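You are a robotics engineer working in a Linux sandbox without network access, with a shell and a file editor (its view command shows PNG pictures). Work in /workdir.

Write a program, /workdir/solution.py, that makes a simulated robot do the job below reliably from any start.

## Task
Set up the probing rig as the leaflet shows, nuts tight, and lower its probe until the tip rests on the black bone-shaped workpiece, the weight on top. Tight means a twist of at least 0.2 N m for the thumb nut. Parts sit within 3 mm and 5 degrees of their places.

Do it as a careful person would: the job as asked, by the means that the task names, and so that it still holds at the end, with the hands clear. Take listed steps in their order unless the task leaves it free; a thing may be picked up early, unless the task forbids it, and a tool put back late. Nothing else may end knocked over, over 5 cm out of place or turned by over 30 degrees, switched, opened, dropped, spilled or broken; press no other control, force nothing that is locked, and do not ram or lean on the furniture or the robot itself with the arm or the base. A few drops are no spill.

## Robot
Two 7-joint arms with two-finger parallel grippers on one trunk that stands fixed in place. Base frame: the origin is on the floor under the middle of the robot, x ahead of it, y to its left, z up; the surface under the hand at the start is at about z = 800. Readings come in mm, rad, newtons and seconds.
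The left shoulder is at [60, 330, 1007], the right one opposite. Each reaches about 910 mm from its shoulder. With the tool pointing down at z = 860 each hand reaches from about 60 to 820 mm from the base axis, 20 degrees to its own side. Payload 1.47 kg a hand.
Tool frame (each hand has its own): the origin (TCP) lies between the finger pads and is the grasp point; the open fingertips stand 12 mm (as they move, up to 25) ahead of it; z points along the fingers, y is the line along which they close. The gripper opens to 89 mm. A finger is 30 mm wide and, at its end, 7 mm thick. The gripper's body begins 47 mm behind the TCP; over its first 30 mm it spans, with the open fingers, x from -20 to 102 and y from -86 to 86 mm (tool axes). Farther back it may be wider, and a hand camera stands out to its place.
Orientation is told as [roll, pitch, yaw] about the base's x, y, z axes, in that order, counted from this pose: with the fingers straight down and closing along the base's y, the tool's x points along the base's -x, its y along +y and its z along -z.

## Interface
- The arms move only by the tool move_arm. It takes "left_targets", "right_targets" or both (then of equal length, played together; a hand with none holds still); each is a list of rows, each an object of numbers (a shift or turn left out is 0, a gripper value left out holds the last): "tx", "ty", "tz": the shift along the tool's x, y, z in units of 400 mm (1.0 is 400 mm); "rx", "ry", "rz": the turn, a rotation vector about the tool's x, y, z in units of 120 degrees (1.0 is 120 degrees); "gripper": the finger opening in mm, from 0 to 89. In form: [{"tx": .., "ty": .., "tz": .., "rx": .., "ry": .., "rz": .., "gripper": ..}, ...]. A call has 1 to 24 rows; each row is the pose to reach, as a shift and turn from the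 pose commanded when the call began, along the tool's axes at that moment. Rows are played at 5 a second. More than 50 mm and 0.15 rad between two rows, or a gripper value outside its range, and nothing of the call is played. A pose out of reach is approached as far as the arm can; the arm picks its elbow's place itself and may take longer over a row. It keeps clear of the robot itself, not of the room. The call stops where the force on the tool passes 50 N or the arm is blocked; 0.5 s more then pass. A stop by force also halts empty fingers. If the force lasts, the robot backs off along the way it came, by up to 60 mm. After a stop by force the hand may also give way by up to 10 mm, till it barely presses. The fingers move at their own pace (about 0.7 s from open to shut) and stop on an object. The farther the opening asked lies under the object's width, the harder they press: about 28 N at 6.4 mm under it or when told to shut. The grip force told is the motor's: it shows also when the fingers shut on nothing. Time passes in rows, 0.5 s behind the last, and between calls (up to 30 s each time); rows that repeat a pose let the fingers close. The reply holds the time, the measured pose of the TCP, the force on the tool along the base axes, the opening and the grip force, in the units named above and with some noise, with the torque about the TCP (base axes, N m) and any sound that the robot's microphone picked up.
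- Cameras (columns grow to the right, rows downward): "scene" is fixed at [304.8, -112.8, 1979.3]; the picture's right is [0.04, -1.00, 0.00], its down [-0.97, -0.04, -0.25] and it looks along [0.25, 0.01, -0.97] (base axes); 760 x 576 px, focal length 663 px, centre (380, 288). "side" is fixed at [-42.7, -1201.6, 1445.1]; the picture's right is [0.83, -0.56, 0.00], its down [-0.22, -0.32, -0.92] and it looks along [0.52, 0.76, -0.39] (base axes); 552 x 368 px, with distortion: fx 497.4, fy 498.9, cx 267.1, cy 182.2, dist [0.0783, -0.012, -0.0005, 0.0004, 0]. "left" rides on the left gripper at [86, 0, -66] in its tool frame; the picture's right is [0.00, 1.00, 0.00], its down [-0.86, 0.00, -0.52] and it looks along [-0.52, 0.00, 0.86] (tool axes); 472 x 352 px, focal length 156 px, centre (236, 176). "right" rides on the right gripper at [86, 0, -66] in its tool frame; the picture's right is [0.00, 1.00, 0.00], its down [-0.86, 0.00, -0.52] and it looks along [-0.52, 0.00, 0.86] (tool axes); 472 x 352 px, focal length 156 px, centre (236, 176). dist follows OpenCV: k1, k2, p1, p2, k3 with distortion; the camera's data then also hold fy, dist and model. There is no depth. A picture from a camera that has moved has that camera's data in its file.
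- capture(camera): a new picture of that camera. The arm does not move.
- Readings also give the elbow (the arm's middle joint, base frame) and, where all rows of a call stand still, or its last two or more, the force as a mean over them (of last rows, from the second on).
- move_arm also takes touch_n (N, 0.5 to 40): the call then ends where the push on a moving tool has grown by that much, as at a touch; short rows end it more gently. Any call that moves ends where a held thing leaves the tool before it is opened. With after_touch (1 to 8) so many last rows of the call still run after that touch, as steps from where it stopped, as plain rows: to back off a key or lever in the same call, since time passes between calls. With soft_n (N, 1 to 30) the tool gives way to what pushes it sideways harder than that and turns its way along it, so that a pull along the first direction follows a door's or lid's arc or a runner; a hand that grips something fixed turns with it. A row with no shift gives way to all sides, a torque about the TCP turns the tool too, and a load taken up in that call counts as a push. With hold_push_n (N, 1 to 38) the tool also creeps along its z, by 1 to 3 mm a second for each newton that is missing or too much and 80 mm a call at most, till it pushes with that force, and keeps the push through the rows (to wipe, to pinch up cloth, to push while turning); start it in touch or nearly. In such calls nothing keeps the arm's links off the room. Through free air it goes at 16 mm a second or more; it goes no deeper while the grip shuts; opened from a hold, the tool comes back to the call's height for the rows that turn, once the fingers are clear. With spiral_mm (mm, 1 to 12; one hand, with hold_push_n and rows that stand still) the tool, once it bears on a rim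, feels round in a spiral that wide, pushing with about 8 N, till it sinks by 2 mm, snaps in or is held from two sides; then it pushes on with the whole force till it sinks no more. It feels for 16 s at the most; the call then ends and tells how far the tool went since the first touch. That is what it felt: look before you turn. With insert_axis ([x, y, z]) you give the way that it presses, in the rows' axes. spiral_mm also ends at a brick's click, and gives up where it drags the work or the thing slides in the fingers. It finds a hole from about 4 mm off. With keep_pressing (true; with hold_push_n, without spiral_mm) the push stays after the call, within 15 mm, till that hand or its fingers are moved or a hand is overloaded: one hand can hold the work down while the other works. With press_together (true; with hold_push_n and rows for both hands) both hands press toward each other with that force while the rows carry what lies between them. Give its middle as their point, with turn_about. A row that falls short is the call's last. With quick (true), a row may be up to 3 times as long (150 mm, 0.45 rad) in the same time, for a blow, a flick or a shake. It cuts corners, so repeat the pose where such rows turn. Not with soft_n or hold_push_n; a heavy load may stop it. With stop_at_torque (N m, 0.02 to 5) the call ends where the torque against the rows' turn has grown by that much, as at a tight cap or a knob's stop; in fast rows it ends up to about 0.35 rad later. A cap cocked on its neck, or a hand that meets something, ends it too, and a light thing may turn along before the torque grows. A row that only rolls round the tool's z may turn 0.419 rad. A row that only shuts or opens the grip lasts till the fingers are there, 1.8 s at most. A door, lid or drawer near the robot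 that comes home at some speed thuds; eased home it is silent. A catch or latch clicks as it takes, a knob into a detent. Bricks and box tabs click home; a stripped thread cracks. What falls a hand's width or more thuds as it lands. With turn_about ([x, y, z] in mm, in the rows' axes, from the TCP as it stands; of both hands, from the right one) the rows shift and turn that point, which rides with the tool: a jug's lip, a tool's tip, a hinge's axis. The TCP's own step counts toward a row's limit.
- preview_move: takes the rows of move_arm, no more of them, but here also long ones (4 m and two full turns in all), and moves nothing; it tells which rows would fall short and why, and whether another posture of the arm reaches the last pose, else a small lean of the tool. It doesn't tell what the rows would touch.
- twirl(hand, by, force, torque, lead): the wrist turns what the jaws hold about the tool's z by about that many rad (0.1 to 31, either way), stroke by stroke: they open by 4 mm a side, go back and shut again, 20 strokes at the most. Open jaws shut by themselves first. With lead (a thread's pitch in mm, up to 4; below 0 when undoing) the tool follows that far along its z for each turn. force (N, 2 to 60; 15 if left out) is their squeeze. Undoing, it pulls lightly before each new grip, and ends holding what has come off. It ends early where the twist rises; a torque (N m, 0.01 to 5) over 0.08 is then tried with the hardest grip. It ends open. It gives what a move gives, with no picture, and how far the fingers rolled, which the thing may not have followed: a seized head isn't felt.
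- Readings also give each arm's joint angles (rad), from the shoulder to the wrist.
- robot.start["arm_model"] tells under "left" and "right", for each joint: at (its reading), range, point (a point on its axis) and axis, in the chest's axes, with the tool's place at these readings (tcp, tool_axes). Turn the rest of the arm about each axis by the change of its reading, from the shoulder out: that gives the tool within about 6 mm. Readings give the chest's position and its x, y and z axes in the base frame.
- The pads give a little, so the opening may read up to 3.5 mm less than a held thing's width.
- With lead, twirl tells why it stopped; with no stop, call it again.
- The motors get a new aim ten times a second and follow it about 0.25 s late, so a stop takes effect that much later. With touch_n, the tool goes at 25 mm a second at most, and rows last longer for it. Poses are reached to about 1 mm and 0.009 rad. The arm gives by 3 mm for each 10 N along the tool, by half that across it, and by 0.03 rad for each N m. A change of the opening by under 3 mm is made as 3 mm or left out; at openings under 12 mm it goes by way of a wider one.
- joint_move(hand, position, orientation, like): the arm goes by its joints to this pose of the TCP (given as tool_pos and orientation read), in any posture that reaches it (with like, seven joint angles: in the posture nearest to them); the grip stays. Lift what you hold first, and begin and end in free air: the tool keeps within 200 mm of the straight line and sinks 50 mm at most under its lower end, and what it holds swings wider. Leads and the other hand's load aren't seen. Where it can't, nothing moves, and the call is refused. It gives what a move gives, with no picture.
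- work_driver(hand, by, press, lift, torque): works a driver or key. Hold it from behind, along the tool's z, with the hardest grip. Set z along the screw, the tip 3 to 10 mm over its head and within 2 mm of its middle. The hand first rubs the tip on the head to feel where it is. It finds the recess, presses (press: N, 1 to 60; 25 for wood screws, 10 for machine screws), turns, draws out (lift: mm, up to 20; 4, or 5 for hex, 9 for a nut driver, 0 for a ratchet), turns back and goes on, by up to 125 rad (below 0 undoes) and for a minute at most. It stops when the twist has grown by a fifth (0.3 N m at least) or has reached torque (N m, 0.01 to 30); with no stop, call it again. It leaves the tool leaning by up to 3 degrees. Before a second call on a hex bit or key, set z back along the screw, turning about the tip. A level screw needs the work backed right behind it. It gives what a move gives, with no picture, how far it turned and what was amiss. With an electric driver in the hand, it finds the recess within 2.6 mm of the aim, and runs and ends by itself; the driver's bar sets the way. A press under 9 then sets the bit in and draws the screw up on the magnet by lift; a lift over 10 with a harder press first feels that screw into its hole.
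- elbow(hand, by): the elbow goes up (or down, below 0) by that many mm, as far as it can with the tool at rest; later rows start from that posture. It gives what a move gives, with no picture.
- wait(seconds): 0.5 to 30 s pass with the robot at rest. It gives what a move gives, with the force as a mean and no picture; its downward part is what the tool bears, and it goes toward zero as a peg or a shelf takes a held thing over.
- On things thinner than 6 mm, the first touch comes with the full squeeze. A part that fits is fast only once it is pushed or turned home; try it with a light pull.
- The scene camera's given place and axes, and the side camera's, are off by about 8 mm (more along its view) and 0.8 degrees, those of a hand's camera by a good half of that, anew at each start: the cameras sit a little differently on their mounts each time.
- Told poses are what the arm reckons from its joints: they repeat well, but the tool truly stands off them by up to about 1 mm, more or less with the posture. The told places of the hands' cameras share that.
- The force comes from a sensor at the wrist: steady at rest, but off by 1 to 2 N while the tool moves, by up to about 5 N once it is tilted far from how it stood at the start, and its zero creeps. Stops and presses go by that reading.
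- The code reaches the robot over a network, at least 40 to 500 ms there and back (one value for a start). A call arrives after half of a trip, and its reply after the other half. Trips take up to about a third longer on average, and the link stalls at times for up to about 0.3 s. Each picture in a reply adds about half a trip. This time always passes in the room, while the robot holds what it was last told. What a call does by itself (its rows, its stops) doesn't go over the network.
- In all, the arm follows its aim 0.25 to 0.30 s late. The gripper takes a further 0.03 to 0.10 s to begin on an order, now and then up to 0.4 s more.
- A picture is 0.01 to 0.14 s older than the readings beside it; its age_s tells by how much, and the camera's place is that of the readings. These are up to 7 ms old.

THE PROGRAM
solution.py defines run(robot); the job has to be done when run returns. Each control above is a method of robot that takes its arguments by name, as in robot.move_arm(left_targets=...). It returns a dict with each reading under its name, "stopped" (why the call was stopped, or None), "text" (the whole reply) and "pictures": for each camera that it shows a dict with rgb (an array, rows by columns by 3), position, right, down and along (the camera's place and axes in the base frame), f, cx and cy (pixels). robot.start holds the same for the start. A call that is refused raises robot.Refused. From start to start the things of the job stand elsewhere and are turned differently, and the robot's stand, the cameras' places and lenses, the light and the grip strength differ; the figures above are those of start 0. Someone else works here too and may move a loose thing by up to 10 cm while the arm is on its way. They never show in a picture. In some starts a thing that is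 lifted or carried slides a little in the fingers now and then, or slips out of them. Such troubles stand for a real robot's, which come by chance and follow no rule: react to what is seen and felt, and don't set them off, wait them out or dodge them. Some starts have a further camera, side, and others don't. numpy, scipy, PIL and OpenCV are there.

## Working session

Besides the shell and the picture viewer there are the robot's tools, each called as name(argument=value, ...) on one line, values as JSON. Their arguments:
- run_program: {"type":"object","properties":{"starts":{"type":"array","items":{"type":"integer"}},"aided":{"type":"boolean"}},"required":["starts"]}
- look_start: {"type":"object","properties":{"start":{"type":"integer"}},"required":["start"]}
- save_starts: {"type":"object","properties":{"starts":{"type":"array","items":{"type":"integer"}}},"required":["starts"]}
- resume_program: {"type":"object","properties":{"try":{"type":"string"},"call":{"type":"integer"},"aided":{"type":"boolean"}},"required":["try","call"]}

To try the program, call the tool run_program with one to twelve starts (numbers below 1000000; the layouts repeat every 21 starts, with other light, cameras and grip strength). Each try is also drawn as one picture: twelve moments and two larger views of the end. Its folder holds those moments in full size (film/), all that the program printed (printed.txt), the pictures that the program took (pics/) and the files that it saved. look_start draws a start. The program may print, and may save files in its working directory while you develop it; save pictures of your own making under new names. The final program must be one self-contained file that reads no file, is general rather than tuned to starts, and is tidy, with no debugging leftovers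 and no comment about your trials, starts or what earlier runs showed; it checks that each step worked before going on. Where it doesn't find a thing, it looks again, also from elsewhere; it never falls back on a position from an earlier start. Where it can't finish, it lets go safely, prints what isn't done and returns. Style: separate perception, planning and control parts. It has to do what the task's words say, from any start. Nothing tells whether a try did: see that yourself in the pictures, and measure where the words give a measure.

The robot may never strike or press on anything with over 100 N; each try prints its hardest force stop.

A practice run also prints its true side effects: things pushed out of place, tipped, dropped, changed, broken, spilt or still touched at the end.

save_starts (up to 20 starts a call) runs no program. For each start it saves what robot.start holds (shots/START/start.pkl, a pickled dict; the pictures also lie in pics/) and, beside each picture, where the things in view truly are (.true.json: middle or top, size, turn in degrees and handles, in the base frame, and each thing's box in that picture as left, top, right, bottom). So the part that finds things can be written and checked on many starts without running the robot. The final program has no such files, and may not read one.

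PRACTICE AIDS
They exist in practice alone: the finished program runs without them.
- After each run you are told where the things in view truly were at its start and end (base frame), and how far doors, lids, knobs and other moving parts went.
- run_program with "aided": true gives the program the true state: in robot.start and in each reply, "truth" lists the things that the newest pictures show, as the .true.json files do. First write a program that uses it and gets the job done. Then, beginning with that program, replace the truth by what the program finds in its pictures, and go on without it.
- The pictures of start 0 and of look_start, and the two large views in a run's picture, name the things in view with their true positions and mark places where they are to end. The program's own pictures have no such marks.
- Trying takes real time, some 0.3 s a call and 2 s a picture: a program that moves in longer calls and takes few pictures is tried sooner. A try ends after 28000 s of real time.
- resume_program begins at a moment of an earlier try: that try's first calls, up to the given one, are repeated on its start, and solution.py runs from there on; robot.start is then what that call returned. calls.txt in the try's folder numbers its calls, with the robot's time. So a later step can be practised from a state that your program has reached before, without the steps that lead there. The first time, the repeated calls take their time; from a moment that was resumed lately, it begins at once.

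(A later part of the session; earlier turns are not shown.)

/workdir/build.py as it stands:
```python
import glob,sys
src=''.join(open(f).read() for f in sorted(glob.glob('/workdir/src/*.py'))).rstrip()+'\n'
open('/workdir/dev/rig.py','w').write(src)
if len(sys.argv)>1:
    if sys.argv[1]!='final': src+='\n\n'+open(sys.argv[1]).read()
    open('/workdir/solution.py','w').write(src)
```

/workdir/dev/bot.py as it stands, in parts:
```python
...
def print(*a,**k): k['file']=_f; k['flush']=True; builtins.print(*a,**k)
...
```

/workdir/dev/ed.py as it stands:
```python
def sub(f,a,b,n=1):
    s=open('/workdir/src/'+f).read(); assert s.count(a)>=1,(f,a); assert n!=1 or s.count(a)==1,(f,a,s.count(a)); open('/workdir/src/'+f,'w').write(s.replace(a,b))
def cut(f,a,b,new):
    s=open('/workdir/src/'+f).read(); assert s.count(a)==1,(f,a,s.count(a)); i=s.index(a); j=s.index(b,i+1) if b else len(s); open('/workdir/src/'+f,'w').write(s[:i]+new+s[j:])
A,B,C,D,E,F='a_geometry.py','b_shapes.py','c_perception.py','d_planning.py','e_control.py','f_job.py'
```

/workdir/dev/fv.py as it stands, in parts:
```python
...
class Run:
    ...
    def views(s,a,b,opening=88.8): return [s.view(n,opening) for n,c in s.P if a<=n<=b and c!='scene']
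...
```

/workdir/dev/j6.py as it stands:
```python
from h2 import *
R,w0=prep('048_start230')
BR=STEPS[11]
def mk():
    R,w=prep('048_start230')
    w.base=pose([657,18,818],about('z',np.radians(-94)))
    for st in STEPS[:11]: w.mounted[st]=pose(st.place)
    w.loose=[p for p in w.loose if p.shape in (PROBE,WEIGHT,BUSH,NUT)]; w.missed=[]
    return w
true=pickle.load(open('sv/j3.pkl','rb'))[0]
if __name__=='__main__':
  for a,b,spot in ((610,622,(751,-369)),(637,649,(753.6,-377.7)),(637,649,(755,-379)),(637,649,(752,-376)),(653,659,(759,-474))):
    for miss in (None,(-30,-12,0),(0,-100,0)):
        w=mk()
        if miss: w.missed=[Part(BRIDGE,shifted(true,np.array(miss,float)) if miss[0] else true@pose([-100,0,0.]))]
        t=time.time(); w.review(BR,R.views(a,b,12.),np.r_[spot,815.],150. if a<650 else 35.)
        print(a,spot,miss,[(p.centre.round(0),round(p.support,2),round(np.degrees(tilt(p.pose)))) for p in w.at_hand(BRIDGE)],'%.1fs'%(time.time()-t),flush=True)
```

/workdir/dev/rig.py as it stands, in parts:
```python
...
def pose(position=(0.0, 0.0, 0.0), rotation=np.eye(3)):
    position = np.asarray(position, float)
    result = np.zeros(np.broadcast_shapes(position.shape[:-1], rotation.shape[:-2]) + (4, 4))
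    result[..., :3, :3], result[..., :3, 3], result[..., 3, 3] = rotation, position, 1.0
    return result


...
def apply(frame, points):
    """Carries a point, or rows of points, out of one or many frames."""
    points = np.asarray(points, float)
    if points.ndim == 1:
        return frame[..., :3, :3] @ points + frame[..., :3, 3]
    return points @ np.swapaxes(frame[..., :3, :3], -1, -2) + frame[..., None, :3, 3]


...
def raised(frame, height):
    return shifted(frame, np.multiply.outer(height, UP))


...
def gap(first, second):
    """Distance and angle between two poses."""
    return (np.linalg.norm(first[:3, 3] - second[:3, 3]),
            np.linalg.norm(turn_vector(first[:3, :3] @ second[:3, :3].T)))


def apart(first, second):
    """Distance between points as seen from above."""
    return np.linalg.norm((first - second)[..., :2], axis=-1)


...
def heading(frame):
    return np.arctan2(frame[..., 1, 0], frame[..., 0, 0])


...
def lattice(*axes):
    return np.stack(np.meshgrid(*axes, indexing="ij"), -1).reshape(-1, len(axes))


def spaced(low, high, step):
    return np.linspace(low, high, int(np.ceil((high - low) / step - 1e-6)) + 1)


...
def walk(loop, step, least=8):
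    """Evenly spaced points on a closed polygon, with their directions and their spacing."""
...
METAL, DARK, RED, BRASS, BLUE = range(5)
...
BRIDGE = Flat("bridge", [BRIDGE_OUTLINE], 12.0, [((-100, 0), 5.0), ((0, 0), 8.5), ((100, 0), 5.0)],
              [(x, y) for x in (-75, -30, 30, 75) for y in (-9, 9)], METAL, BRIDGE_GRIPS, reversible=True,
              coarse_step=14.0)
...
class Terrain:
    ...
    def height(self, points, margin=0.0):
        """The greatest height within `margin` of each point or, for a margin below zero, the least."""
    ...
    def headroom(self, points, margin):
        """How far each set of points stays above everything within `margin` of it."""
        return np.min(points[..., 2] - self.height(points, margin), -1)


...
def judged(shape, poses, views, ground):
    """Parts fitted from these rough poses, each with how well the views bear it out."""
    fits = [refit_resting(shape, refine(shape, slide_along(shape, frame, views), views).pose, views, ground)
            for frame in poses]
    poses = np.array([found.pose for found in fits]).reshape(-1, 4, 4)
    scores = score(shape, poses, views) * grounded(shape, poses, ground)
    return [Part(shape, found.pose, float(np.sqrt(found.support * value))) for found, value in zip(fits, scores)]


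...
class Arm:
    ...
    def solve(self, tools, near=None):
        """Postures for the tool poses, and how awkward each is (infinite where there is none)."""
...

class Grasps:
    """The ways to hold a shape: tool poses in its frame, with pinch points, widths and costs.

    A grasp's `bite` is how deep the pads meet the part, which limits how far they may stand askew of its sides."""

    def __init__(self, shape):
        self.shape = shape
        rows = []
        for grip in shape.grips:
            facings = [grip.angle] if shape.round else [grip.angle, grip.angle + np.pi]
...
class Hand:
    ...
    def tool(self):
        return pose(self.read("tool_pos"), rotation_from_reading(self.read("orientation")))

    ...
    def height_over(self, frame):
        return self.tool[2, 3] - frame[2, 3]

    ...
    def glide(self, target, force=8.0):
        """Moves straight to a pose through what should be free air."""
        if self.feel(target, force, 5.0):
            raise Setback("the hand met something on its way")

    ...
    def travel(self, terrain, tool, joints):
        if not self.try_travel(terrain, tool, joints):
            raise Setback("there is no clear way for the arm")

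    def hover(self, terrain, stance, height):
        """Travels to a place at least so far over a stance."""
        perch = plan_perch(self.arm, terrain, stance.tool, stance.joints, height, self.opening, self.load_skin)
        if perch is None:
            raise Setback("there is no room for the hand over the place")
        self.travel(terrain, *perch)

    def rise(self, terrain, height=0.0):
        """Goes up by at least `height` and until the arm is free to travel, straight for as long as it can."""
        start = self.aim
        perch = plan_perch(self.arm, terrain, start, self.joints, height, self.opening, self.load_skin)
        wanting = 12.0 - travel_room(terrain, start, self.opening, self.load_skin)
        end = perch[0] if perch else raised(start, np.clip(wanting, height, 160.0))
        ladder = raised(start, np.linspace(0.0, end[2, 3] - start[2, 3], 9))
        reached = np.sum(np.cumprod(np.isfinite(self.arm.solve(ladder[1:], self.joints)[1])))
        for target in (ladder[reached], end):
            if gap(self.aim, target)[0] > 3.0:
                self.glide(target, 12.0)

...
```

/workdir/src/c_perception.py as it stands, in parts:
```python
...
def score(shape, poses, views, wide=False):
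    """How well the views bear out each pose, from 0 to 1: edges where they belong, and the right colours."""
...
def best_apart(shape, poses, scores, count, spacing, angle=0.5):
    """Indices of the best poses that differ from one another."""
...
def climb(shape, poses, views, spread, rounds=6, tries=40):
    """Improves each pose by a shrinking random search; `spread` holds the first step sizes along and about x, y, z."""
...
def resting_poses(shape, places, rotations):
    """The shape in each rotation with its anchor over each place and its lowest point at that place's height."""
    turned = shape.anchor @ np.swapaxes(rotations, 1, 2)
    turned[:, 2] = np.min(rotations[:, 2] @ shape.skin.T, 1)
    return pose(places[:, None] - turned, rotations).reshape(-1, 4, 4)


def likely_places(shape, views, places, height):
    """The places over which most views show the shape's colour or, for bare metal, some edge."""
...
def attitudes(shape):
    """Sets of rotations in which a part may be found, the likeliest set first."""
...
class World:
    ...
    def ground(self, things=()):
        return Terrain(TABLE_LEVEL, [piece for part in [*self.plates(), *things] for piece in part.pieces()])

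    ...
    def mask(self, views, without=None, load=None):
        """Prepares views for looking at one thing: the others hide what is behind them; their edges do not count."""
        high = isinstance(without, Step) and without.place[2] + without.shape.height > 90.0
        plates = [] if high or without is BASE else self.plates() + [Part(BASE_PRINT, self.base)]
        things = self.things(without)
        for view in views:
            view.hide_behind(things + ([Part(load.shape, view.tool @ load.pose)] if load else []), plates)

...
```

```bash
cd /workdir/dev && cat > j7.py <<'X'
from j6 import *
w=mk(); V=R.views(637,649,12.); w.mask(V); ground=w.ground(); spot=np.array([753.6,-377.7,815]); pts=spot+lattice(*[spaced(-150,150,4.0)]*2,[0.0]); pts=pts[apart(pts,spot)<=150]
places=np.c_[pts[:,:2],ground.height(pts,4.5)]; c=apply(true,BRIDGE.anchor); shape=BRIDGE
L=likely_places(shape,V,places,6.); print(len(places),len(L),apart(L,c).min(),BRIDGE.radius)
rot=attitudes(shape)[0]
poses=resting_poses(shape,L,rot); poses=poses[ground.headroom(apply(poses,shape.core[::3]),0.0)>-7.0]
s=score(shape,poses,V,wide=True); print('true wide',score(shape,true[None],V,wide=True),'narrow',score(shape,true[None],V))
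k=best_apart(shape,poses,s,14,9.0); print(np.c_[apply(poses[k],shape.anchor),np.degrees(heading(poses[k])),s[k]])
p,sc=climb(shape,poses[k],V,np.array([2.0]*3+[min(0.15,4.0/shape.size)]*3)); print(np.c_[apply(p,shape.anchor),np.degrees(heading(p)),sc])
X
python3 j7.py; sed -n 1,150p ../src/c_perception.py
```

```text
# ======================================================================================================================
# Perception
# ======================================================================================================================

DIRECTIONS = 8

# Seen from the side, the probe's head appears this far beside its true place.
SIDE_VIEW_BIAS = np.array([0.45, 0.0, 0.0])


def told_camera(picture):
    return pose(picture["position"], rotation_from_axes([picture["right"], picture["down"], picture["along"]]))


class View:
    """A picture with its camera, its edge and colour maps, and the place of the hand that took it."""

    def __init__(self, picture, told, correction=np.eye(4), tool=None, opening=None):
        self.told = told
        self.focal, self.centre = float(picture["f"]), np.array([picture["cx"] - 0.5, picture["cy"] - 0.5])
        self.tool, self.opening = tool, opening
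        self.image = cv2.GaussianBlur(np.float32(picture["rgb"]), (0, 0), 0.7)
        self.rows, self.columns = self.image.shape[:2]
        self.correct(correction)
        self._find_tones()
        self._find_edges(np.float32(picture["rgb"]))

    def correct(self, correction):
        """Takes the camera's true seat on its mount into account."""
        self.camera = self.told @ correction
        self.eye = self.camera[:3, 3]
        self.to_camera = inverse(self.camera)
        self.depth = self.hand_depth = np.full((self.rows, self.columns), np.inf, np.float32)
        if self.tool is not None:
            boxes = finger_boxes(self.opening) + housing_boxes(self.opening)[:3]
            for box in boxes:
                self._paint(self.depth, apply(self.tool, lattice(*box)), 0.0)
            self.depth = self.hand_depth = cv2.erode(self.depth, np.ones((3, 3)))

    def from_tool(self):
        """The same view, told in the frame of the tool that took it."""
        view = copy.copy(self)
        view.camera = inverse(self.tool) @ self.camera
        view.eye, view.to_camera, view.tool = view.camera[:3, 3], inverse(view.camera), np.eye(4)
        return view

    def project(self, points):
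        local = apply(self.to_camera, points)
        return local[..., :2] * self.focal / np.maximum(local[..., 2:], 5.0) + self.centre, local[..., 2]

    def hide_behind(self, parts, plates=()):
        """Notes at what depth known parts cover the picture, and blanks out the edges of known plates."""
        self.depth = np.full_like(self.hand_depth, np.inf)
        pieces = [piece for part in parts for piece in part.pieces()]
        pixels, depths = self.project(np.reshape([piece.mean(0) for piece in pieces], (-1, 3)))
        for index in np.argsort(-depths):
            if depths[index] > 20.0 and np.abs(pixels[index] - self.centre).max() < self.columns:
                self._paint(self.depth, pieces[index], depths[index])
        self.depth = np.minimum(cv2.erode(self.depth, np.ones((3, 3))), self.hand_depth)
        blank = np.zeros(self.depth.shape, np.uint8)
        for plate in plates:
            pixels, depths, _, lengths, _ = outline_in(self, plate.shape, plate.pose[None], True)
            blank.ravel()[self.cells(pixels[0], depths[0])[0][lengths[0] > 0.0]] = 1 + plate.shape.printed
        self.depth[(cv2.dilate(blank, np.ones((3, 3))) > 0) | (cv2.dilate(blank, np.ones((5, 5))) > 1)] = 0.0

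    def cells(self, pixels, depths, slack=6.0):
        """Flat pixel indices of projected points, and whether the points are in plain view."""
        column, row = np.rint(pixels[..., 0]).astype(np.int32), np.rint(pixels[..., 1]).astype(np.int32)
        inside = (column > 1) & (column < self.columns - 2) & (row > 1) & (row < self.rows - 2) & (depths > 20.0)
        index = (row * self.columns + column) * inside
        return index, inside & (self.depth.ravel()[index] > depths + slack)

    def _paint(self, canvas, points, value):
        pixels = np.clip(self.project(points)[0], -3000, 3000)
        cv2.fillConvexPoly(canvas, cv2.convexHull(np.int32(np.rint(pixels))), float(value))

    def _find_tones(self):
        colours = self.image[self.hand_depth > 0][::7]
        light = colours.sum(1)
        table = np.median(colours[(light >= np.percentile(light, 65)) & (light <= np.percentile(light, 92))], 0)
        table = np.maximum(table, table[0] * np.array([1.0, 0.8, 0.65]))
        red, green, blue = np.moveaxis((self.image + 6.0) / (table + 6.0), -1, 0)
        is_red = (red > 1.55 * green) & (red > 1.4 * blue) & (red > 0.22)
        is_brass = (blue < 0.62 * green) & (green > 0.62 * red) & (red > 0.2)
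        is_blue = (blue > 1.75 * red) & (blue > 0.25)
        plain = ~(is_red | is_brass | is_blue)
        is_metal, is_dark = plain & (green > 0.14), plain & (green < 0.52)
        self.tones = np.stack([is_metal, is_dark, is_red, is_brass, is_blue]).reshape(5, -1)

    def _find_edges(self, raw):
        smooth = cv2.GaussianBlur(raw, (0, 0), 1.0)
        crisp = smooth - 0.6 * cv2.GaussianBlur(raw, (0, 0), 3.0)
        dx, dy = (cv2.Sobel(crisp, cv2.CV_32F, *order, scale=1 / 8) for order in ((1, 0), (0, 1)))
        xx, yy, xy = (dx * dx).mean(2), (dy * dy).mean(2), (dx * dy).mean(2)
        steepness = np.sqrt(np.hypot(xx - yy, 2 * xy))
        angle = 0.5 * np.arctan2(2 * xy, xx - yy)
        self.noise = max(0.3, float(np.percentile(steepness[self.hand_depth > 0], 45)))
        column, row = np.meshgrid(np.arange(self.columns, dtype=np.float32), np.arange(self.rows, dtype=np.float32))
        crest = np.ones(steepness.shape, bool)
        for side in (-1.0, 1.0):
            crest &= steepness >= cv2.remap(steepness, column + side * np.cos(angle), row + side * np.sin(angle),
                                            cv2.INTER_LINEAR)
        floor = 2.6 * self.noise + 0.2 * cv2.dilate(steepness, np.ones((7, 7)))
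        strength = crest * steepness ** 3 / (steepness ** 3 + floor ** 3)
        narrow, wide = [], []
        for k in range(DIRECTIONS):
            aligned = np.float32(strength * np.maximum(np.cos(2 * (angle - k * np.pi / DIRECTIONS)), 0.0) ** 2)
            narrow.append(cv2.GaussianBlur(cv2.dilate(aligned, np.ones((3, 3))) * 0.7 + aligned * 0.3, (0, 0), 0.5))
            spread = cv2.GaussianBlur(cv2.dilate(aligned, np.ones((3, 3))), (0, 0), 1.3)
            wide.append(np.clip(1.3 * (spread - 0.6 * cv2.blur(spread, (17, 17))), 0.0, 1.0))
        blanks = [np.uint8(~cue).reshape(crest.shape) for cue in (strength > 0.35, *self.tones[1:])]
        self.distances = [cv2.distanceTransform(blank, cv2.DIST_L1, 3, dstType=cv2.CV_8U).ravel() for blank in blanks]
        self.edges = {False: np.uint8(np.array(narrow) * 255).ravel(), True: np.uint8(np.array(wide) * 255).ravel()}


def outline_in(view, shape, poses, fine):
    """A shape's marks in a view: pixels, depths, unit normals and lengths in pixels, with the marks themselves."""
    relative = np.float32(view.to_camera @ poses)
    eyes = -np.einsum("nji,nj->ni", relative[:, :3, :3], relative[:, :3, 3])
    marks = shape.marks(eyes, fine)
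    spin = np.swapaxes(relative[:, :3, :3], 1, 2)
    points, tangents = marks.points @ spin + relative[:, None, :3, 3], marks.tangents @ spin
    depths = np.maximum(points[..., 2], 5.0)
    rays = points[..., :2] / depths[..., None]
    run = tangents[..., :2] - rays * tangents[..., 2:]
    stretch = np.sqrt(run[..., 0] ** 2 + run[..., 1] ** 2) + 1e-6
    normals = np.stack([-run[..., 1], run[..., 0]], -1) / stretch[..., None]
    lengths = marks.lengths * stretch * view.focal / depths
    return rays * view.focal + np.float32(view.centre), depths, normals, lengths, marks


def score(shape, poses, views, wide=False):
    """How well the views bear out each pose, from 0 to 1: edges where they belong, and the right colours."""
    found, sought, right_colour, coloured = np.zeros((4, len(poses)), np.float32)
    centres = apply(poses, shape.anchor)
    for view in views:
        pixels, depths = view.project(centres)
        margin = shape.size * view.focal / np.maximum(depths, 20.0)
        near = (depths > 20.0) & np.all(np.abs(pixels - view.centre) < view.centre + margin[:, None], axis=1)
        if view.tool is not None:
            near &= np.linalg.norm(centres - view.eye, axis=1) < 330.0 + shape.size
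        chosen = np.flatnonzero(near)
        for batch in np.array_split(chosen, len(chosen) // 1500 + 1) if len(chosen) else ():
            pixels, depths, normals, lengths, marks = outline_in(view, shape, poses[batch], False)
            index, seen = view.cells(pixels, depths)
            direction = np.rint(np.arctan2(normals[..., 1], normals[..., 0]) * (DIRECTIONS / np.pi)).astype(np.int32)
            lengths = lengths * seen
            response = view.edges[wide][(direction % DIRECTIONS) * (view.rows * view.columns) + index]
            found[batch] += np.sum(lengths * response, 1) / 255
            sought[batch] += lengths.sum(1)Traceback (most recent call last):
  File "/workdir/dev/j7.py", line 4, in <module>
    L=likely_places(shape,V,places,6.); print(len(places),len(L),apart(L,c).min(),BRIDGE.radius)
                                                                                  ^^^^^^^^^^^^^
AttributeError: 'Flat' object has no attribute 'radius'
```

```bash
cd /workdir/dev && sed -n 190,226p ../src/b_shapes.py; grep -n "cue" ../src/*.py; sed -i 's/,BRIDGE.radius)/)/' j7.py; python3 j7.py
```

```text
BONE_STROKES = [((-40, 0), (-40, 0), 24.0), ((-40, 0), (40, 0), 11.0), ((40, 0), (40, 0), 16.0)]
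BOW_SPINE = [(-30.0, 0.0), (-17.4, 10.1), (0.0, 14.9), (17.4, 10.1), (30.0, 0.0)]
BOW_STROKES = [(a, b, 14.5) for a, b in itertools.pairwise(BOW_SPINE)]
BRIDGE_OUTLINE = np.vstack([circle(5.0, corner, 16)[np.arange(4 * k, 4 * k + 5) % 16]
                            for k, corner in enumerate([(112, 12), (-112, 12), (-112, -12), (112, -12)])])

BONE_GRIPS = [Grip((7.5, 0.0), 0.0, 22.0, 0.0, 26.0, 0.45)] + [
    Grip((-40.0, 0.0), angle, 48.0, 0.0, 26.0, 0.55, 2.0) for angle in np.radians([-25, 0, 25])]
BOW_GRIPS = [Grip((0.0, 11.4), 0.0, 36.0, 0.0, 26.0, 0.1)] + [
    Grip((23.0 * side, 3.0), -0.5 * side, 33.0, 0.0, 26.0, 0.35, 3.0) for side in (-1, 1)]
BRIDGE_GRIPS = [Grip((x, 0.0), 0.0, 34.0, 0.0, 12.0, 0.3, abs(x) / 30) for x in np.arange(-100.0, 101.0, 20.0)]

DOWEL = Turned("dowel", [(0, 42, 6.0, METAL)], chamfer=1.5)
ROUND = Turned("round workpiece", [(0, 26, 22.0, DARK)], bore=7.5)
BALL = Turned("datum ball", [(0, 11, 6.0, METAL), (11, 25, 11.0, METAL), (25, 37, 3.5, METAL)], ball=(46, 10.0, METAL))
COLUMN = Turned("column", [(0, 72, 11.0, METAL)], bore=5.0)
NUT = Turned("thumb nut", [(0, 5.5, 7.0, BRASS), (5.5, 16, 13.5, BRASS)], bore=4.0)
BUSH = Turned("guide bush", [(0, 11, 8.0, RED), (11, 25, 14.0, RED)], bore=5.8)
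PROBE = Turned("probe", [(10, 85, 5.0, METAL), (85, 101, 11.0, DARK), (101, 106.3, 21.0, METAL),
                         (106.3, 124, 21.0, BLUE), (124, 130, 21.0, METAL), (130, 147, 4.8, METAL)],
               ball=(3, 3.0, RED), anchor=115)
WEIGHT = Turned("weight", [(0, 14, 24.0, DARK)], bore=5.3)
BONE = Flat("bone-shaped workpiece", [blend_outline(BONE_STROKES, 16.0)], 26.0, [((-40, 0), 7.2), ((40, 0), 7.2)],
            [(-56, 0), (-40, 16), (-40, -16), (-22, 0), (-8, 0), (8, 0), (24, 0), (40, 11), (40, -11)],
            DARK, BONE_GRIPS)
BOW = Flat("bowed workpiece", [blend_outline(BOW_STROKES, 14.0)], 26.0, [((-30, 0), 7.2), ((30, 0), 7.2)],
           [(-38, -7), (-18, 4), (-18, 18), (0, 8), (0, 22), (18, 4), (18, 18), (38, -7)], DARK, BOW_GRIPS)
BRIDGE = Flat("bridge", [BRIDGE_OUTLINE], 12.0, [((-100, 0), 5.0), ((0, 0), 8.5), ((100, 0), 5.0)],
              [(x, y) for x in (-75, -30, 30, 75) for y in (-9, 9)], METAL, BRIDGE_GRIPS, reversible=True,
              coarse_step=14.0)
BRIDGE_END = Flat("end of the bridge", [rectangle(-22, 22, -17, 17)], 12.0)

# The base's frame has its origin in the middle of its top face.
BASE_THICKNESS, HOLE_DEPTH, STUD_HEIGHT = 18.0, 12.0, 98.0
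BONE_PLACE, BOW_PLACE, ROUND_PLACE, BALL_PLACE = (0.0, 40.0), (-62.0, -52.0), (32.0, -45.0), (98.0, -45.0)
../src/b_shapes.py:58:        self.cue = max(section[3] for section in sections)
../src/b_shapes.py:145:    cue = DARK
../src/c_perception.py:111:        blanks = [np.uint8(~cue).reshape(crest.shape) for cue in (strength > 0.35, *self.tones[1:])]
../src/c_perception.py:342:        bare = shape.radius * view.focal / np.maximum(depths, 20.0) if shape.cue in (METAL, BLUE) else 0.0
../src/c_perception.py:343:        hits += seen * (view.distances[shape.cue][index] <= np.maximum(6.0, 1.3 * bare + 1.0))
4404 702 22.771676269888246
true wide [0.68] narrow [0.74]
[[ 791.6  -275.7   806.     81.      0.38]
 [ 759.6  -475.7   806.     81.      0.38]
 [ 819.6  -475.7   806.     87.      0.36]
 [ 823.6  -399.7   806.     87.      0.35]
 [ 823.6  -387.7   806.     87.      0.33]
 [ 827.6  -307.7   806.     87.      0.33]
 [ 823.6  -411.7   806.     87.      0.33]
 [ 819.6  -455.7   806.     87.      0.32]
 [ 819.6  -319.7   806.     81.      0.31]
 [ 823.6  -375.7   806.     87.      0.31]
 [ 827.6  -295.7   806.     87.      0.31]
 [ 791.6  -287.7   806.     78.      0.31]
 [ 823.6  -427.7   806.     87.      0.3 ]
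 [ 819.6  -443.7   806.     87.      0.3 ]]
[[ 790.75 -278.85  809.6    80.6     0.45]
 [ 759.12 -475.43  810.89   80.65    0.43]
 [ 819.88 -474.8   806.54   87.38    0.4 ]
 [ 823.6  -399.7   806.     87.      0.4 ]
 [ 824.09 -390.35  804.03   87.11    0.41]
 [ 828.07 -306.74  802.49   87.42    0.4 ]
 [ 823.74 -410.17  802.59   86.84    0.42]
 [ 820.94 -449.52  803.43   87.53    0.4 ]
 [ 819.18 -325.41  805.85   80.56    0.39]
 [ 824.8  -371.75  801.8    88.16    0.4 ]
 [ 827.78 -299.19  804.54   88.48    0.41]
 [ 789.91 -285.32  807.82   80.85    0.47]
 [ 822.33 -428.82  806.21   87.1     0.4 ]
 [ 820.78 -444.16  806.51   88.      0.4 ]]
```

```bash
cd /workdir && sed -n 1,189p src/b_shapes.py; sed -n 296,334p src/b_shapes.py; cat > solution.py <<'X'
def run(robot):
    print(robot.start["text"])
    for c in ("right", "scene", "side"):
        robot.capture(camera=c)
X
```

```text
# ======================================================================================================================
# Shapes of the parts, the bench and the hand
# ======================================================================================================================

METAL, DARK, RED, BRASS, BLUE = range(5)


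@dataclass
class Marks:
    """What a shape shows to each of N eyes: M edge points with direction and visible length, and K colour spots."""

    points: np.ndarray
    tangents: np.ndarray
    lengths: np.ndarray
    spots: np.ndarray
    spot_weights: np.ndarray
    tones: np.ndarray


@dataclass
class Grip:
    """A line along a part's z on which the pads can close, across the part's y after a turn by `angle`."""

    place: tuple
    angle: float
    width: float
    low: float
    high: float
    most_lean: float
    price: float = 0.0


class Turned:
    """A body of revolution about z with its foot at the origin: sections (low, high, radius, tone) and a ball."""

    printed = False
    round = True
    ELEVATIONS = np.radians(np.arange(-87.5, 88.0, 5.0))

    def __init__(self, name, sections, bore=0.0, ball=None, anchor=None, chamfer=0.0):
        self.name, self.bore, self.ball = name, bore, ball
        self.reversible = len(sections) == 1
        self.sections = [(low + chamfer, high - chamfer, radius - chamfer / 6, tone)
                         for low, high, radius, tone in sections]
        self.solids = [section[:3] for section in sections]
        self.pieces = [prism(circle(radius, count=16), a, b) for low, high, radius in self.solids
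                       for a, b in itertools.pairwise(spaced(low, high, 9.0))]
        if ball:
            centre, radius, _ = ball
            self.solids.append((centre - 0.55 * radius, centre + 0.55 * radius, 0.9 * radius))
            self.pieces.append(np.vstack([at_height(circle(radius * np.cos(a), count=12), centre + radius * np.sin(a))
                                          for a in np.radians([-80, -40, 0, 40, 80])]))
        self.skin = np.unique(np.vstack(self.pieces), axis=0)
        self.height = self.skin[:, 2].max()
        self.radius = max(solid[2] for solid in self.solids)
        self.anchor = np.array([0.0, 0.0, anchor or self.height / 2])
        self.size = max(self.height / 2, self.radius)
        self.cue = max(section[3] for section in sections)
        widest = [solid for solid in self.solids if solid[2] == self.radius]
        most_lean = 1.75 if self.reversible else np.pi
        self.grips = [Grip((0.0, 0.0), 0.0, 2 * self.radius, widest[0][0], widest[-1][1], most_lean)]
        self.core = np.vstack([at_height(circle(0.6 * radius, count=4), z) for low, high, radius in self.solids
                               for z in spaced(low + 2.0, high - 2.0, 6.0)])
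        views = [self._seen_from(self.anchor + 170.0 * np.array([np.cos(e), 0.0, np.sin(e)]), self.size / 3.5)
                 for e in self.ELEVATIONS]
        self.table = [np.float32([view[k] for view in views]) for k in range(5)]
        self.tones = views[0][5]

    def contains(self, points):
        radii, heights = np.hypot(points[:, 0], points[:, 1]), points[:, 2]
        return np.any([(heights > low + 1.5) & (heights < high - 1.5) & (radii < radius - 1.5)
                       for low, high, radius in self.solids], 0)

    def marks(self, eyes, fine):
        azimuth = np.arctan2(eyes[:, 1], eyes[:, 0])
        reach = np.hypot(eyes[:, 0], eyes[:, 1])
        if fine:
            *arrays, tones = self._seen_from(np.array([reach[0], 0.0, eyes[0, 2]]), 1.8)
            points, tangents, lengths, spots, weights = (array[None] for array in arrays)
        else:
            elevation = np.arctan2(eyes[:, 2] - self.anchor[2], reach)
            index = np.clip((elevation / np.pi + 0.5) * len(self.ELEVATIONS), 0, len(self.ELEVATIONS) - 1).astype(int)
            points, tangents, lengths, spots, weights = (array[index] for array in self.table)
            tones = self.tones
        spin = np.zeros((len(eyes), 3, 3), np.float32)
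        spin[:, 0, 0] = spin[:, 1, 1] = np.cos(azimuth)
        spin[:, 0, 1], spin[:, 1, 0], spin[:, 2, 2] = np.sin(azimuth), -np.sin(azimuth), 1.0
        return Marks(points @ spin, tangents @ spin, lengths, spots @ spin, weights, tones)

    def _seen_from(self, eye, step):
        """Rims, limbs and colour spots as seen from an eye in the x-z plane."""
        edges, spots = [], []

        def add_ring(height, radius, shown=True):
            ring = circle(1.0, count=max(8, 2 * int(np.pi * radius / step)))
            edges.append((at_height(ring * radius, height), at_height(ring[:, ::-1] * [-1, 1], 0.0),
                          np.full(len(ring), shown * 2 * np.pi * radius / len(ring))))

        for height, radius in sorted({(z, r) for low, high, r, _ in self.sections for z in (low, high)}):
            add_ring(height, radius)
        if self.bore:
            add_ring(self.sections[-1][1], self.bore, eye[2] > self.height)
            add_ring(0.0, self.bore, eye[2] < 0.0)
        for low, high, radius, tone in self.sections:
            count = max(1, int(round((high - low) / step)))
            heights = low + (np.arange(count) + 0.5) * (high - low) / count
            grazing = np.arccos(min(1.0, radius / max(eye[0], 1e-6)))
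            for side in (-1.0, 1.0):
                limb = np.tile([radius * np.cos(grazing), side * radius * np.sin(grazing)], (count, 1))
                edges.append((np.c_[limb, heights], np.tile(UP, (count, 1)),
                              np.full(count, (grazing > 0.3) * (high - low) / count)))
            wall = radius * np.array([[0.87, -0.5], [0.87, 0.5]])
            face = circle(0.75 * radius, count=4)
            spots += [(p, tone, radius * (high - low)) for p in at_height(wall, (low + high) / 2)]
            spots += [(p, tone, radius * radius * 0.8) for p in at_height(face, high if eye[2] > high else low)]
        if self.ball:
            height, radius, tone = self.ball
            sight = unit(eye - height * UP)
            plane = np.array([[0.0, 1.0, 0.0], np.cross(sight, [0.0, 1.0, 0.0])])
            ring = circle(1.0, count=max(8, 2 * int(np.pi * radius / step)))
            edges.append((height * UP + radius * ring @ plane, (ring[:, ::-1] * [-1, 1]) @ plane,
                          np.full(len(ring), 2 * np.pi * radius / len(ring))))
            spots.append((height * UP + radius * sight, tone, np.pi * radius * radius))
        points, tangents, lengths = (np.concatenate(column) for column in zip(*edges))
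        places, tones, areas = (np.array(column) for column in zip(*spots))
        return points, tangents, lengths * self._open(points, eye), places, areas * self._open(places, eye), tones

    def _open(self, points, eye):
        """Which points the body itself does not hide from the eye."""
        rays = eye - points
        rise = np.where(np.abs(rays[:, 2]) < 1e-6, 1e-6, rays[:, 2])
        nearest = -np.sum(points[:, :2] * rays[:, :2], 1) / (np.sum(rays[:, :2] ** 2, 1) + 1e-9)
        hidden = np.zeros(len(points), bool)
        for low, high, radius, *_ in self.sections + self.solids[len(self.sections):]:
            first, last = np.sort([(low + 0.1 - points[:, 2]) / rise, (high - 0.1 - points[:, 2]) / rise], axis=0)
            closest = points[:, :2] + np.clip(nearest, np.maximum(first, 0.0), last)[:, None] * rays[:, :2]
            hidden |= (last > 0.0) & (np.hypot(*closest.T) < radius - 0.1)
        return ~hidden


class Flat:
    """Outlines drawn up along z from the origin, with round holes (centre, radius) through them."""

    round = False
    cue = DARK

    def __init__(self, name, outlines, height, holes=(), spots=(), tone=METAL, grips=(), reversible=False,
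                 printed=False, coarse_step=8.0):
        self.name, self.outlines, self.height, self.holes = name, outlines, height, holes
        self.grips, self.reversible, self.printed = grips, reversible, printed
        corners = np.vstack(outlines)
        self.anchor = np.r_[(corners.min(0) + corners.max(0)) / 2, height / 2]
        self.size, self.breadth = np.ptp(corners, axis=0).max() / 2, np.ptp(corners[:, 1])
        self.spots = at_height(np.reshape(spots, (-1, 2)), height)
        self.tones = np.full(len(self.spots), tone)
        self.core = self.spots - height / 2 * UP
        self.edges = {False: self._edges(coarse_step, bool(grips)), True: self._edges(2.5, not printed)}
        rim = np.vstack([walk(outline, 2.5)[0] for outline in outlines])
        self.skin = prism(rim, 0.0, height)
        cuts = spaced(corners[:, 0].min(), corners[:, 0].max(), 8.0)
        self.pieces = [prism(rim[(rim[:, 0] > a - 2.6) & (rim[:, 0] < b + 2.6)], 0.0, height)
                       for a, b in itertools.pairwise(cuts)] if holes else [prism(corners, 0.0, height)]

    def _edges(self, step, with_foot):
        """Rows of point, direction, length, whether the edge lies at the foot, and whether it is on an outline."""
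        loops = [(outline, True) for outline in self.outlines]
        loops += [(circle(radius, centre), False) for centre, radius in self.holes]
        rows = []
        for (loop, outer), at_foot in itertools.product(loops, (False, True)[:1 + with_foot]):
            points, tangents, length = walk(loop, step)
            rows.append(np.c_[at_height(points, 0.0 if at_foot else self.height), at_height(tangents, 0.0),
                              np.tile([length, at_foot, outer], (len(points), 1))])
        return np.float32(np.vstack(rows))

    def contains(self, points):
        outline = np.float32(self.outlines[0])
        return np.array([1.5 < z < self.height - 1.5 and cv2.pointPolygonTest(outline, (x, y), True) > 1.5
                         for x, y, z in points.tolist()])

    def marks(self, eyes, fine):
        edges = self.edges[fine]
        points, tangents, lengths = edges[:, :3], edges[:, 3:6], edges[:, 6]
        shown = np.where(edges[:, 7] > 0.0, eyes[:, 2:] < 0.0, eyes[:, 2:] > self.height)
        spots = self.spots[None]
        if fine or self.grips:
            walls = np.cross(tangents, np.float32(UP)) * edges[:, 8:]
            shown |= eyes @ walls.T - np.sum(points * walls, 1) > 0.1 * np.linalg.norm(eyes, axis=1, keepdims=True)
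            spots = spots + np.outer(np.clip(eyes[:, 2] - self.height, -self.height, 0.0), UP)[:, None]
        return Marks(points[None], tangents[None], lengths * shown, spots, np.ones((1, len(self.spots))), self.tones)
                [(TUBE, TUBE_PLACE), (PEG, (0.0, -40.0)), (PEG, (0.0, -100.0)), (PEG, (-70.0, -15.0)),
                 (REST, (75.0, -65.0)), (REST, (75.0, 65.0))]]

CAMERA_PLACE = np.array([86.0, 0.0, -66.0])


def finger_reach(opening):
    """How far the fingertips stand ahead of the tool's origin."""
    return np.sqrt(55.0 ** 2 - (opening / 2 - 9.0) ** 2) - 30.0


def both_sides(boxes):
    return boxes + [(x, (-y[1], -y[0]), z) for x, y, z in boxes]


def finger_boxes(opening):
    """Pads, finger backs and knuckles as (x, y, z) ranges in the tool's frame."""
    tip, half = finger_reach(opening), opening / 2
    return both_sides([((-15, 15), (half, half + 7), (tip - 12, tip)),
                       ((-15, 15), (half, half + 14), (tip - 50, tip - 12)),
                       ((-14, 14), (half, half + 26), (tip - 62, tip - 42))])


def housing_boxes(opening):
    """Finger links, gripper body, connector, camera and wrist as (x, y, z) ranges in the tool's frame."""
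    return both_sides([((-10, 10), (opening / 2, 56 + 0.37 * opening), (-88, finger_reach(opening) - 58))]) + [
        ((-24, 32), (-54, 54), (-90, -46)), ((-35, 38), (-52, 52), (-160, -90)), ((-60, -25), (-25, 25), (-122, -80)),
        ((72, 114), (-19, 19), (-100, -60)), ((33, 80), (-7, 7), (-130, -88)), ((-42, 42), (-45, 45), (-230, -160))]


def box_skin(boxes, step):
    """Points on the faces of boxes."""
    skins = []
    for box in boxes:
        points = lattice(*[spaced(low, high, step) for low, high in box])
        skins.append(points[np.any((points == np.min(box, 1)) | (points == np.max(box, 1)), axis=1)])
    return np.vstack(skins)
```

resume_program(try="048_start230", call=889)

```text
start 230: the program ran to its end; ended at 1484 s after 3 calls; force stops 1, the hardest at 50 N; side effects: rig probe is still touched; picture: runs/052_start230/film.png
truly, at the start (base frame, mm): probing base middle [670.0, 26.0, 858.0], turned -87.0 degrees; locating dowel middle [541.0, 187.0, 821.0], turned 77.0 degrees; locating dowel middle [564.0, 325.0, 827.0], turned 156.0 degrees; locating dowel middle [632.0, 189.0, 827.0], turned -174.0 degrees; locating dowel middle [681.0, 308.0, 827.0], turned -156.0 degrees; locating dowel middle [617.0, 477.0, 806.0], turned -1.0 degrees; bone-shaped workpiece middle [730.0, 379.0, 819.0], turned -90.0 degrees; bowed workpiece middle [738.0, 224.0, 819.0], turned 103.0 degrees; round workpiece middle [657.0, 401.0, 819.0], turned 157.0 degrees; datum ball middle [549.0, 281.0, 828.0], turned -65.0 degrees; bridge column middle [698.0, -308.0, 842.0], turned 142.0 degrees; bridge column middle [611.0, -414.0, 842.0], turned 127.0 degrees; probe bridge middle [769.0, -373.0, 815.0], turned 88.0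 degrees; guide bush middle [647.0, -277.0, 818.0], turned -69.0 degrees; plunger probe middle [659.0, -216.0, 879.0], turned -90.0 degrees; probe weight middle [545.0, -379.0, 811.0], turned -180.0 degrees
truly, at the end (base frame, mm): probing base middle [657.0, 18.0, 858.0], turned -94.0 degrees; locating dowel middle [613.0, 114.0, 827.0], turned 148.0 degrees; locating dowel middle [608.0, 54.0, 827.0], turned 167.0 degrees; locating dowel middle [610.0, -10.0, 827.0], turned -177.0 degrees; bone-shaped workpiece middle [698.0, 19.0, 831.0], turned -94.0 degrees; bowed workpiece middle [618.0, 83.0, 831.0], turned -95.0 degrees; round workpiece middle [611.0, -10.0, 831.0], turned 149.0 degrees; datum ball middle [605.0, -76.0, 835.0], turned -102.0 degrees; bridge column middle [705.0, 115.0, 854.0], turned 81.0 degrees; bridge column middle [689.0, -85.0, 854.0], turned -173.0 degrees; probe bridge middle [697.0, 16.0, 896.0], turned -94.0 degrees; guide bush middle [647.0, -277.0, 819.0], turned -69.0 degrees; plunger probe middle [661.0, -216.0, 879.0], turned -90.0 degrees; probe weight middle [494.0, -308.0, 807.0], turned 175.0 degrees; thumb nut middle [705.0, 115.0, 910.0], turned 132.0 degrees; thumb nut middle [729.0, -202.0, 814.0], turned 93.0 degrees
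t: 1482.7
left_tool_pos: [300.1, 479.7, 1080.1]
left_orientation: [0.004, -0.001, -3.14]
left_contact_force: [0.2, -0.8, -0.4]
left_wrist_torque: [0.1, 0.03, -0.02]
left_width: 0.0
left_grasp_force: 22.8
left_joint angles: [-0.578, -0.661, 0.012, 2.293, 0.009, 1.513, -0.567]
left_elbow: [-56.2, 254.1, 1269.9]
right_tool_pos: [699.4, -194.0, 958.4]
right_orientation: [0.005, -0.169, -1.839]
right_contact_force: [0.1, 0.2, 0.4]
right_wrist_torque: [-0.03, 0.0, 0.04]
right_width: 38.9
right_grasp_force: 0.1
right_joint angles: [0.255, 0.806, 0.021, 0.885, -0.162, 1.534, -1.021]
right_elbow: [299.9, -267.1, 1171.9]
right joints allow a turn about the tool's z of: [4.363, -2.094]
chest position: [-0.2, 0.0, 1007.0]
chest axes: [[1.0, 0.0, 0.0], [0.0, 1.0, 0.0], [0.0, 0.0, 1.0]]
stops so far: 1, the hardest at 50 N
stopped in row 12 (right hand): the force on the tool changed by as much as was asked; the commanded pose now lies on the row's line, as far along as the tool got
```

```bash
cd /workdir && cp dev/solution_048.py solution.py; ls runs/052*/pics
```

```text
953_right.json
953_right.png
954_scene.json
954_scene.png
955_side.json
955_side.png
```

```bash
cd /workdir && cp -r src src_old_12 && PYTHONPATH=dev python3 - <<'X'
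from ed import *
sub(B,'''    """Outlines drawn up along z from the origin, with round holes (centre, radius) through them."""

    round = False
    cue = DARK
''','''    """Outlines drawn up along z from the origin, with round holes (centre, radius) through them.

    Its own `radius` reaches from its middle to the nearest edge."""

    round = False
''')
sub(B,'''        self.tones = np.full(len(self.spots), tone)
''','''        self.cue, self.tones = tone, np.full(len(self.spots), tone)
''')
sub(B,'''        rim = np.vstack([walk(outline, 2.5)[0] for outline in outlines])
''','''        self.radius = apart(self.edges[True][:, :3], self.anchor).min()
        rim = np.vstack([walk(outline, 2.5)[0] for outline in outlines])
''')
sub(C,'''    """Parts fitted from these rough poses, each with how well the views bear it out."""
''','''    """Parts fitted from these rough poses, each with how well the views bear it out.

    The bridge is also tried with each of its holes in the place of the middle one, as they look much alike."""
    if shape is BRIDGE:
        poses = [frame @ pose([*centre, 0.0]) for frame in poses for centre, _ in shape.holes]
''')
sub(D,'''class Grasps:
''','''def plumb_reach(arm, tool, joints, height):
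    """The highest pose, up to so far straight over a tool pose, that the arm can go to from there."""
    ladder = raised(tool, np.linspace(0.0, height, 9))
    return ladder[np.sum(np.cumprod(np.isfinite(arm.solve(ladder[1:], joints)[1])))]


class Grasps:
''')
sub(E,'''        """Travels to a place at least so far over a stance."""
''','''        """Travels to a place at least so far over a stance, and straight over it if the arm reaches there."""
''')
sub(E,'''        self.travel(terrain, *perch)
''','''        self.travel(terrain, *perch)
        over = plumb_reach(self.arm, stance.tool, stance.joints, self.height_over(stance.tool))
        if gap(self.aim, over)[0] > 10.0 and over[2, 3] > stance.tool[2, 3] + height - 2.0:
            self.glide(over)
''')
sub(E,'''        ladder = raised(start, np.linspace(0.0, end[2, 3] - start[2, 3], 9))
        reached = np.sum(np.cumprod(np.isfinite(self.arm.solve(ladder[1:], self.joints)[1])))
        for target in (ladder[reached], end):
''','''        for target in (plumb_reach(self.arm, start, self.joints, end[2, 3] - start[2, 3]), end):
''')
X
python3 build.py && cd dev && python3 j7.py | head -8; python3 j6.py
```

```text
4404 2695 1.2585581752873558
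true wide [0.68] narrow [0.74]
[[ 775.6  -379.7   806.     81.      0.59]
 [ 771.6  -395.7   806.     81.      0.47]
 [ 775.6  -367.7   806.     81.      0.43]
 [ 791.6  -275.7   806.     81.      0.38]
 [ 759.6  -475.7   806.     81.      0.38]
 [ 807.6  -399.7   806.     81.      0.36]
610 (751, -369) None [(array([ 773., -373.,  811.]), np.float64(0.74), 8)] 6.7s
610 (751, -369) (-30, -12, 0) [(array([ 773., -373.,  811.]), np.float64(0.74), 8)] 6.8s
610 (751, -369) (0, -100, 0) [(array([ 773., -373.,  811.]), np.float64(0.74), 8)] 6.4s
637 (753.6, -377.7) None [(array([ 774., -380.,  812.]), np.float64(0.77), 3)] 6.2s
637 (753.6, -377.7) (-30, -12, 0) [(array([ 774., -380.,  812.]), np.float64(0.77), 3)] 6.5s
637 (753.6, -377.7) (0, -100, 0) [(array([ 774., -380.,  812.]), np.float64(0.8), 4)] 6.5s
637 (755, -379) None [(array([ 774., -380.,  812.]), np.float64(0.77), 3)] 6.5s
637 (755, -379) (-30, -12, 0) [(array([ 774., -380.,  812.]), np.float64(0.77), 3)] 6.3s
637 (755, -379) (0, -100, 0) [(array([ 774., -380.,  812.]), np.float64(0.8), 4)] 6.2s
637 (752, -376) None [(array([ 774., -380.,  812.]), np.float64(0.77), 3)] 6.1s
637 (752, -376) (-30, -12, 0) [(array([ 774., -380.,  812.]), np.float64(0.77), 3)] 6.8s
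637 (752, -376) (0, -100, 0) [(array([ 774., -380.,  812.]), np.float64(0.8), 4)] 6.7s
653 (759, -474) None [(array([ 775., -380.,  811.]), np.float64(0.79), 6)] 0.9s
653 (759, -474) (-30, -12, 0) [(array([ 775., -380.,  811.]), np.float64(0.79), 6)] 0.9s
653 (759, -474) (0, -100, 0) [(array([ 774., -380.,  811.]), np.float64(0.84), 7)] 1.0s
```

```bash
cd /workdir && ls && ls dev | head -80 && wc -l src/* solution.py && cat cfg.json && cat build.py
```

```text
build.py
cfg.json
dev
lg.py
mem.txt
mont.py
pics
runs
shots
solution.py
src
src_old_1
src_old_10
src_old_11
src_old_12
src_old_2
src_old_3
src_old_4
src_old_5
src_old_6
src_old_7
src_old_8
src_old_9
start0
summ.py
__pycache__
ba.py
bench.py
bot.py
c1.py
data.py
dv.py
ed.py
epi.py
epi_rec.py
exp.py
exp_head.py
exp_head2.py
f1.pkl
f1.py
f2.py
fv.py
g1.pkl
g1.py
g2.py
g3.py
g4.py
g5.py
g5.txt
g6.py
g7.py
g8.py
g9.py
h1.py
h2.py
h3.py
h4.py
i1.py
i2.py
i3.py
i4.py
j1.py
j2.py
j3.py
j4.py
j5.py
j6.py
j7.py
kin.py
l1.py
l2.py
m1.py
mkck.py
o1.txt
o2.txt
p1.py
p2.py
q1.py
q2.py
r1.py
r2.py
r3.py
r4.py
r5.py
res.py
rig.py
s1.py
s2.py
s3.py
solution_029.py
solution_037.py
solution_039.py
solution_043.py
solution_048.py
sv
t1.py
t1b.py
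t2.py
t3.py
t4.py
t5.py
t6.py
t7.py
t8.py
top.py
   197 src/a_geometry.py
   391 src/b_shapes.py
   854 src/c_perception.py
   737 src/d_planning.py
   327 src/e_control.py
   513 src/f_job.py
  3006 solution.py
  6025 total
{}
import glob,sys
src=''.join(open(f).read() for f in sorted(glob.glob('/workdir/src/*.py'))).rstrip()+'\n'
open('/workdir/dev/rig.py','w').write(src)
if len(sys.argv)>1:
    if sys.argv[1]!='final': src+='\n\n'+open(sys.argv[1]).read()
    open('/workdir/solution.py','w').write(src)
```

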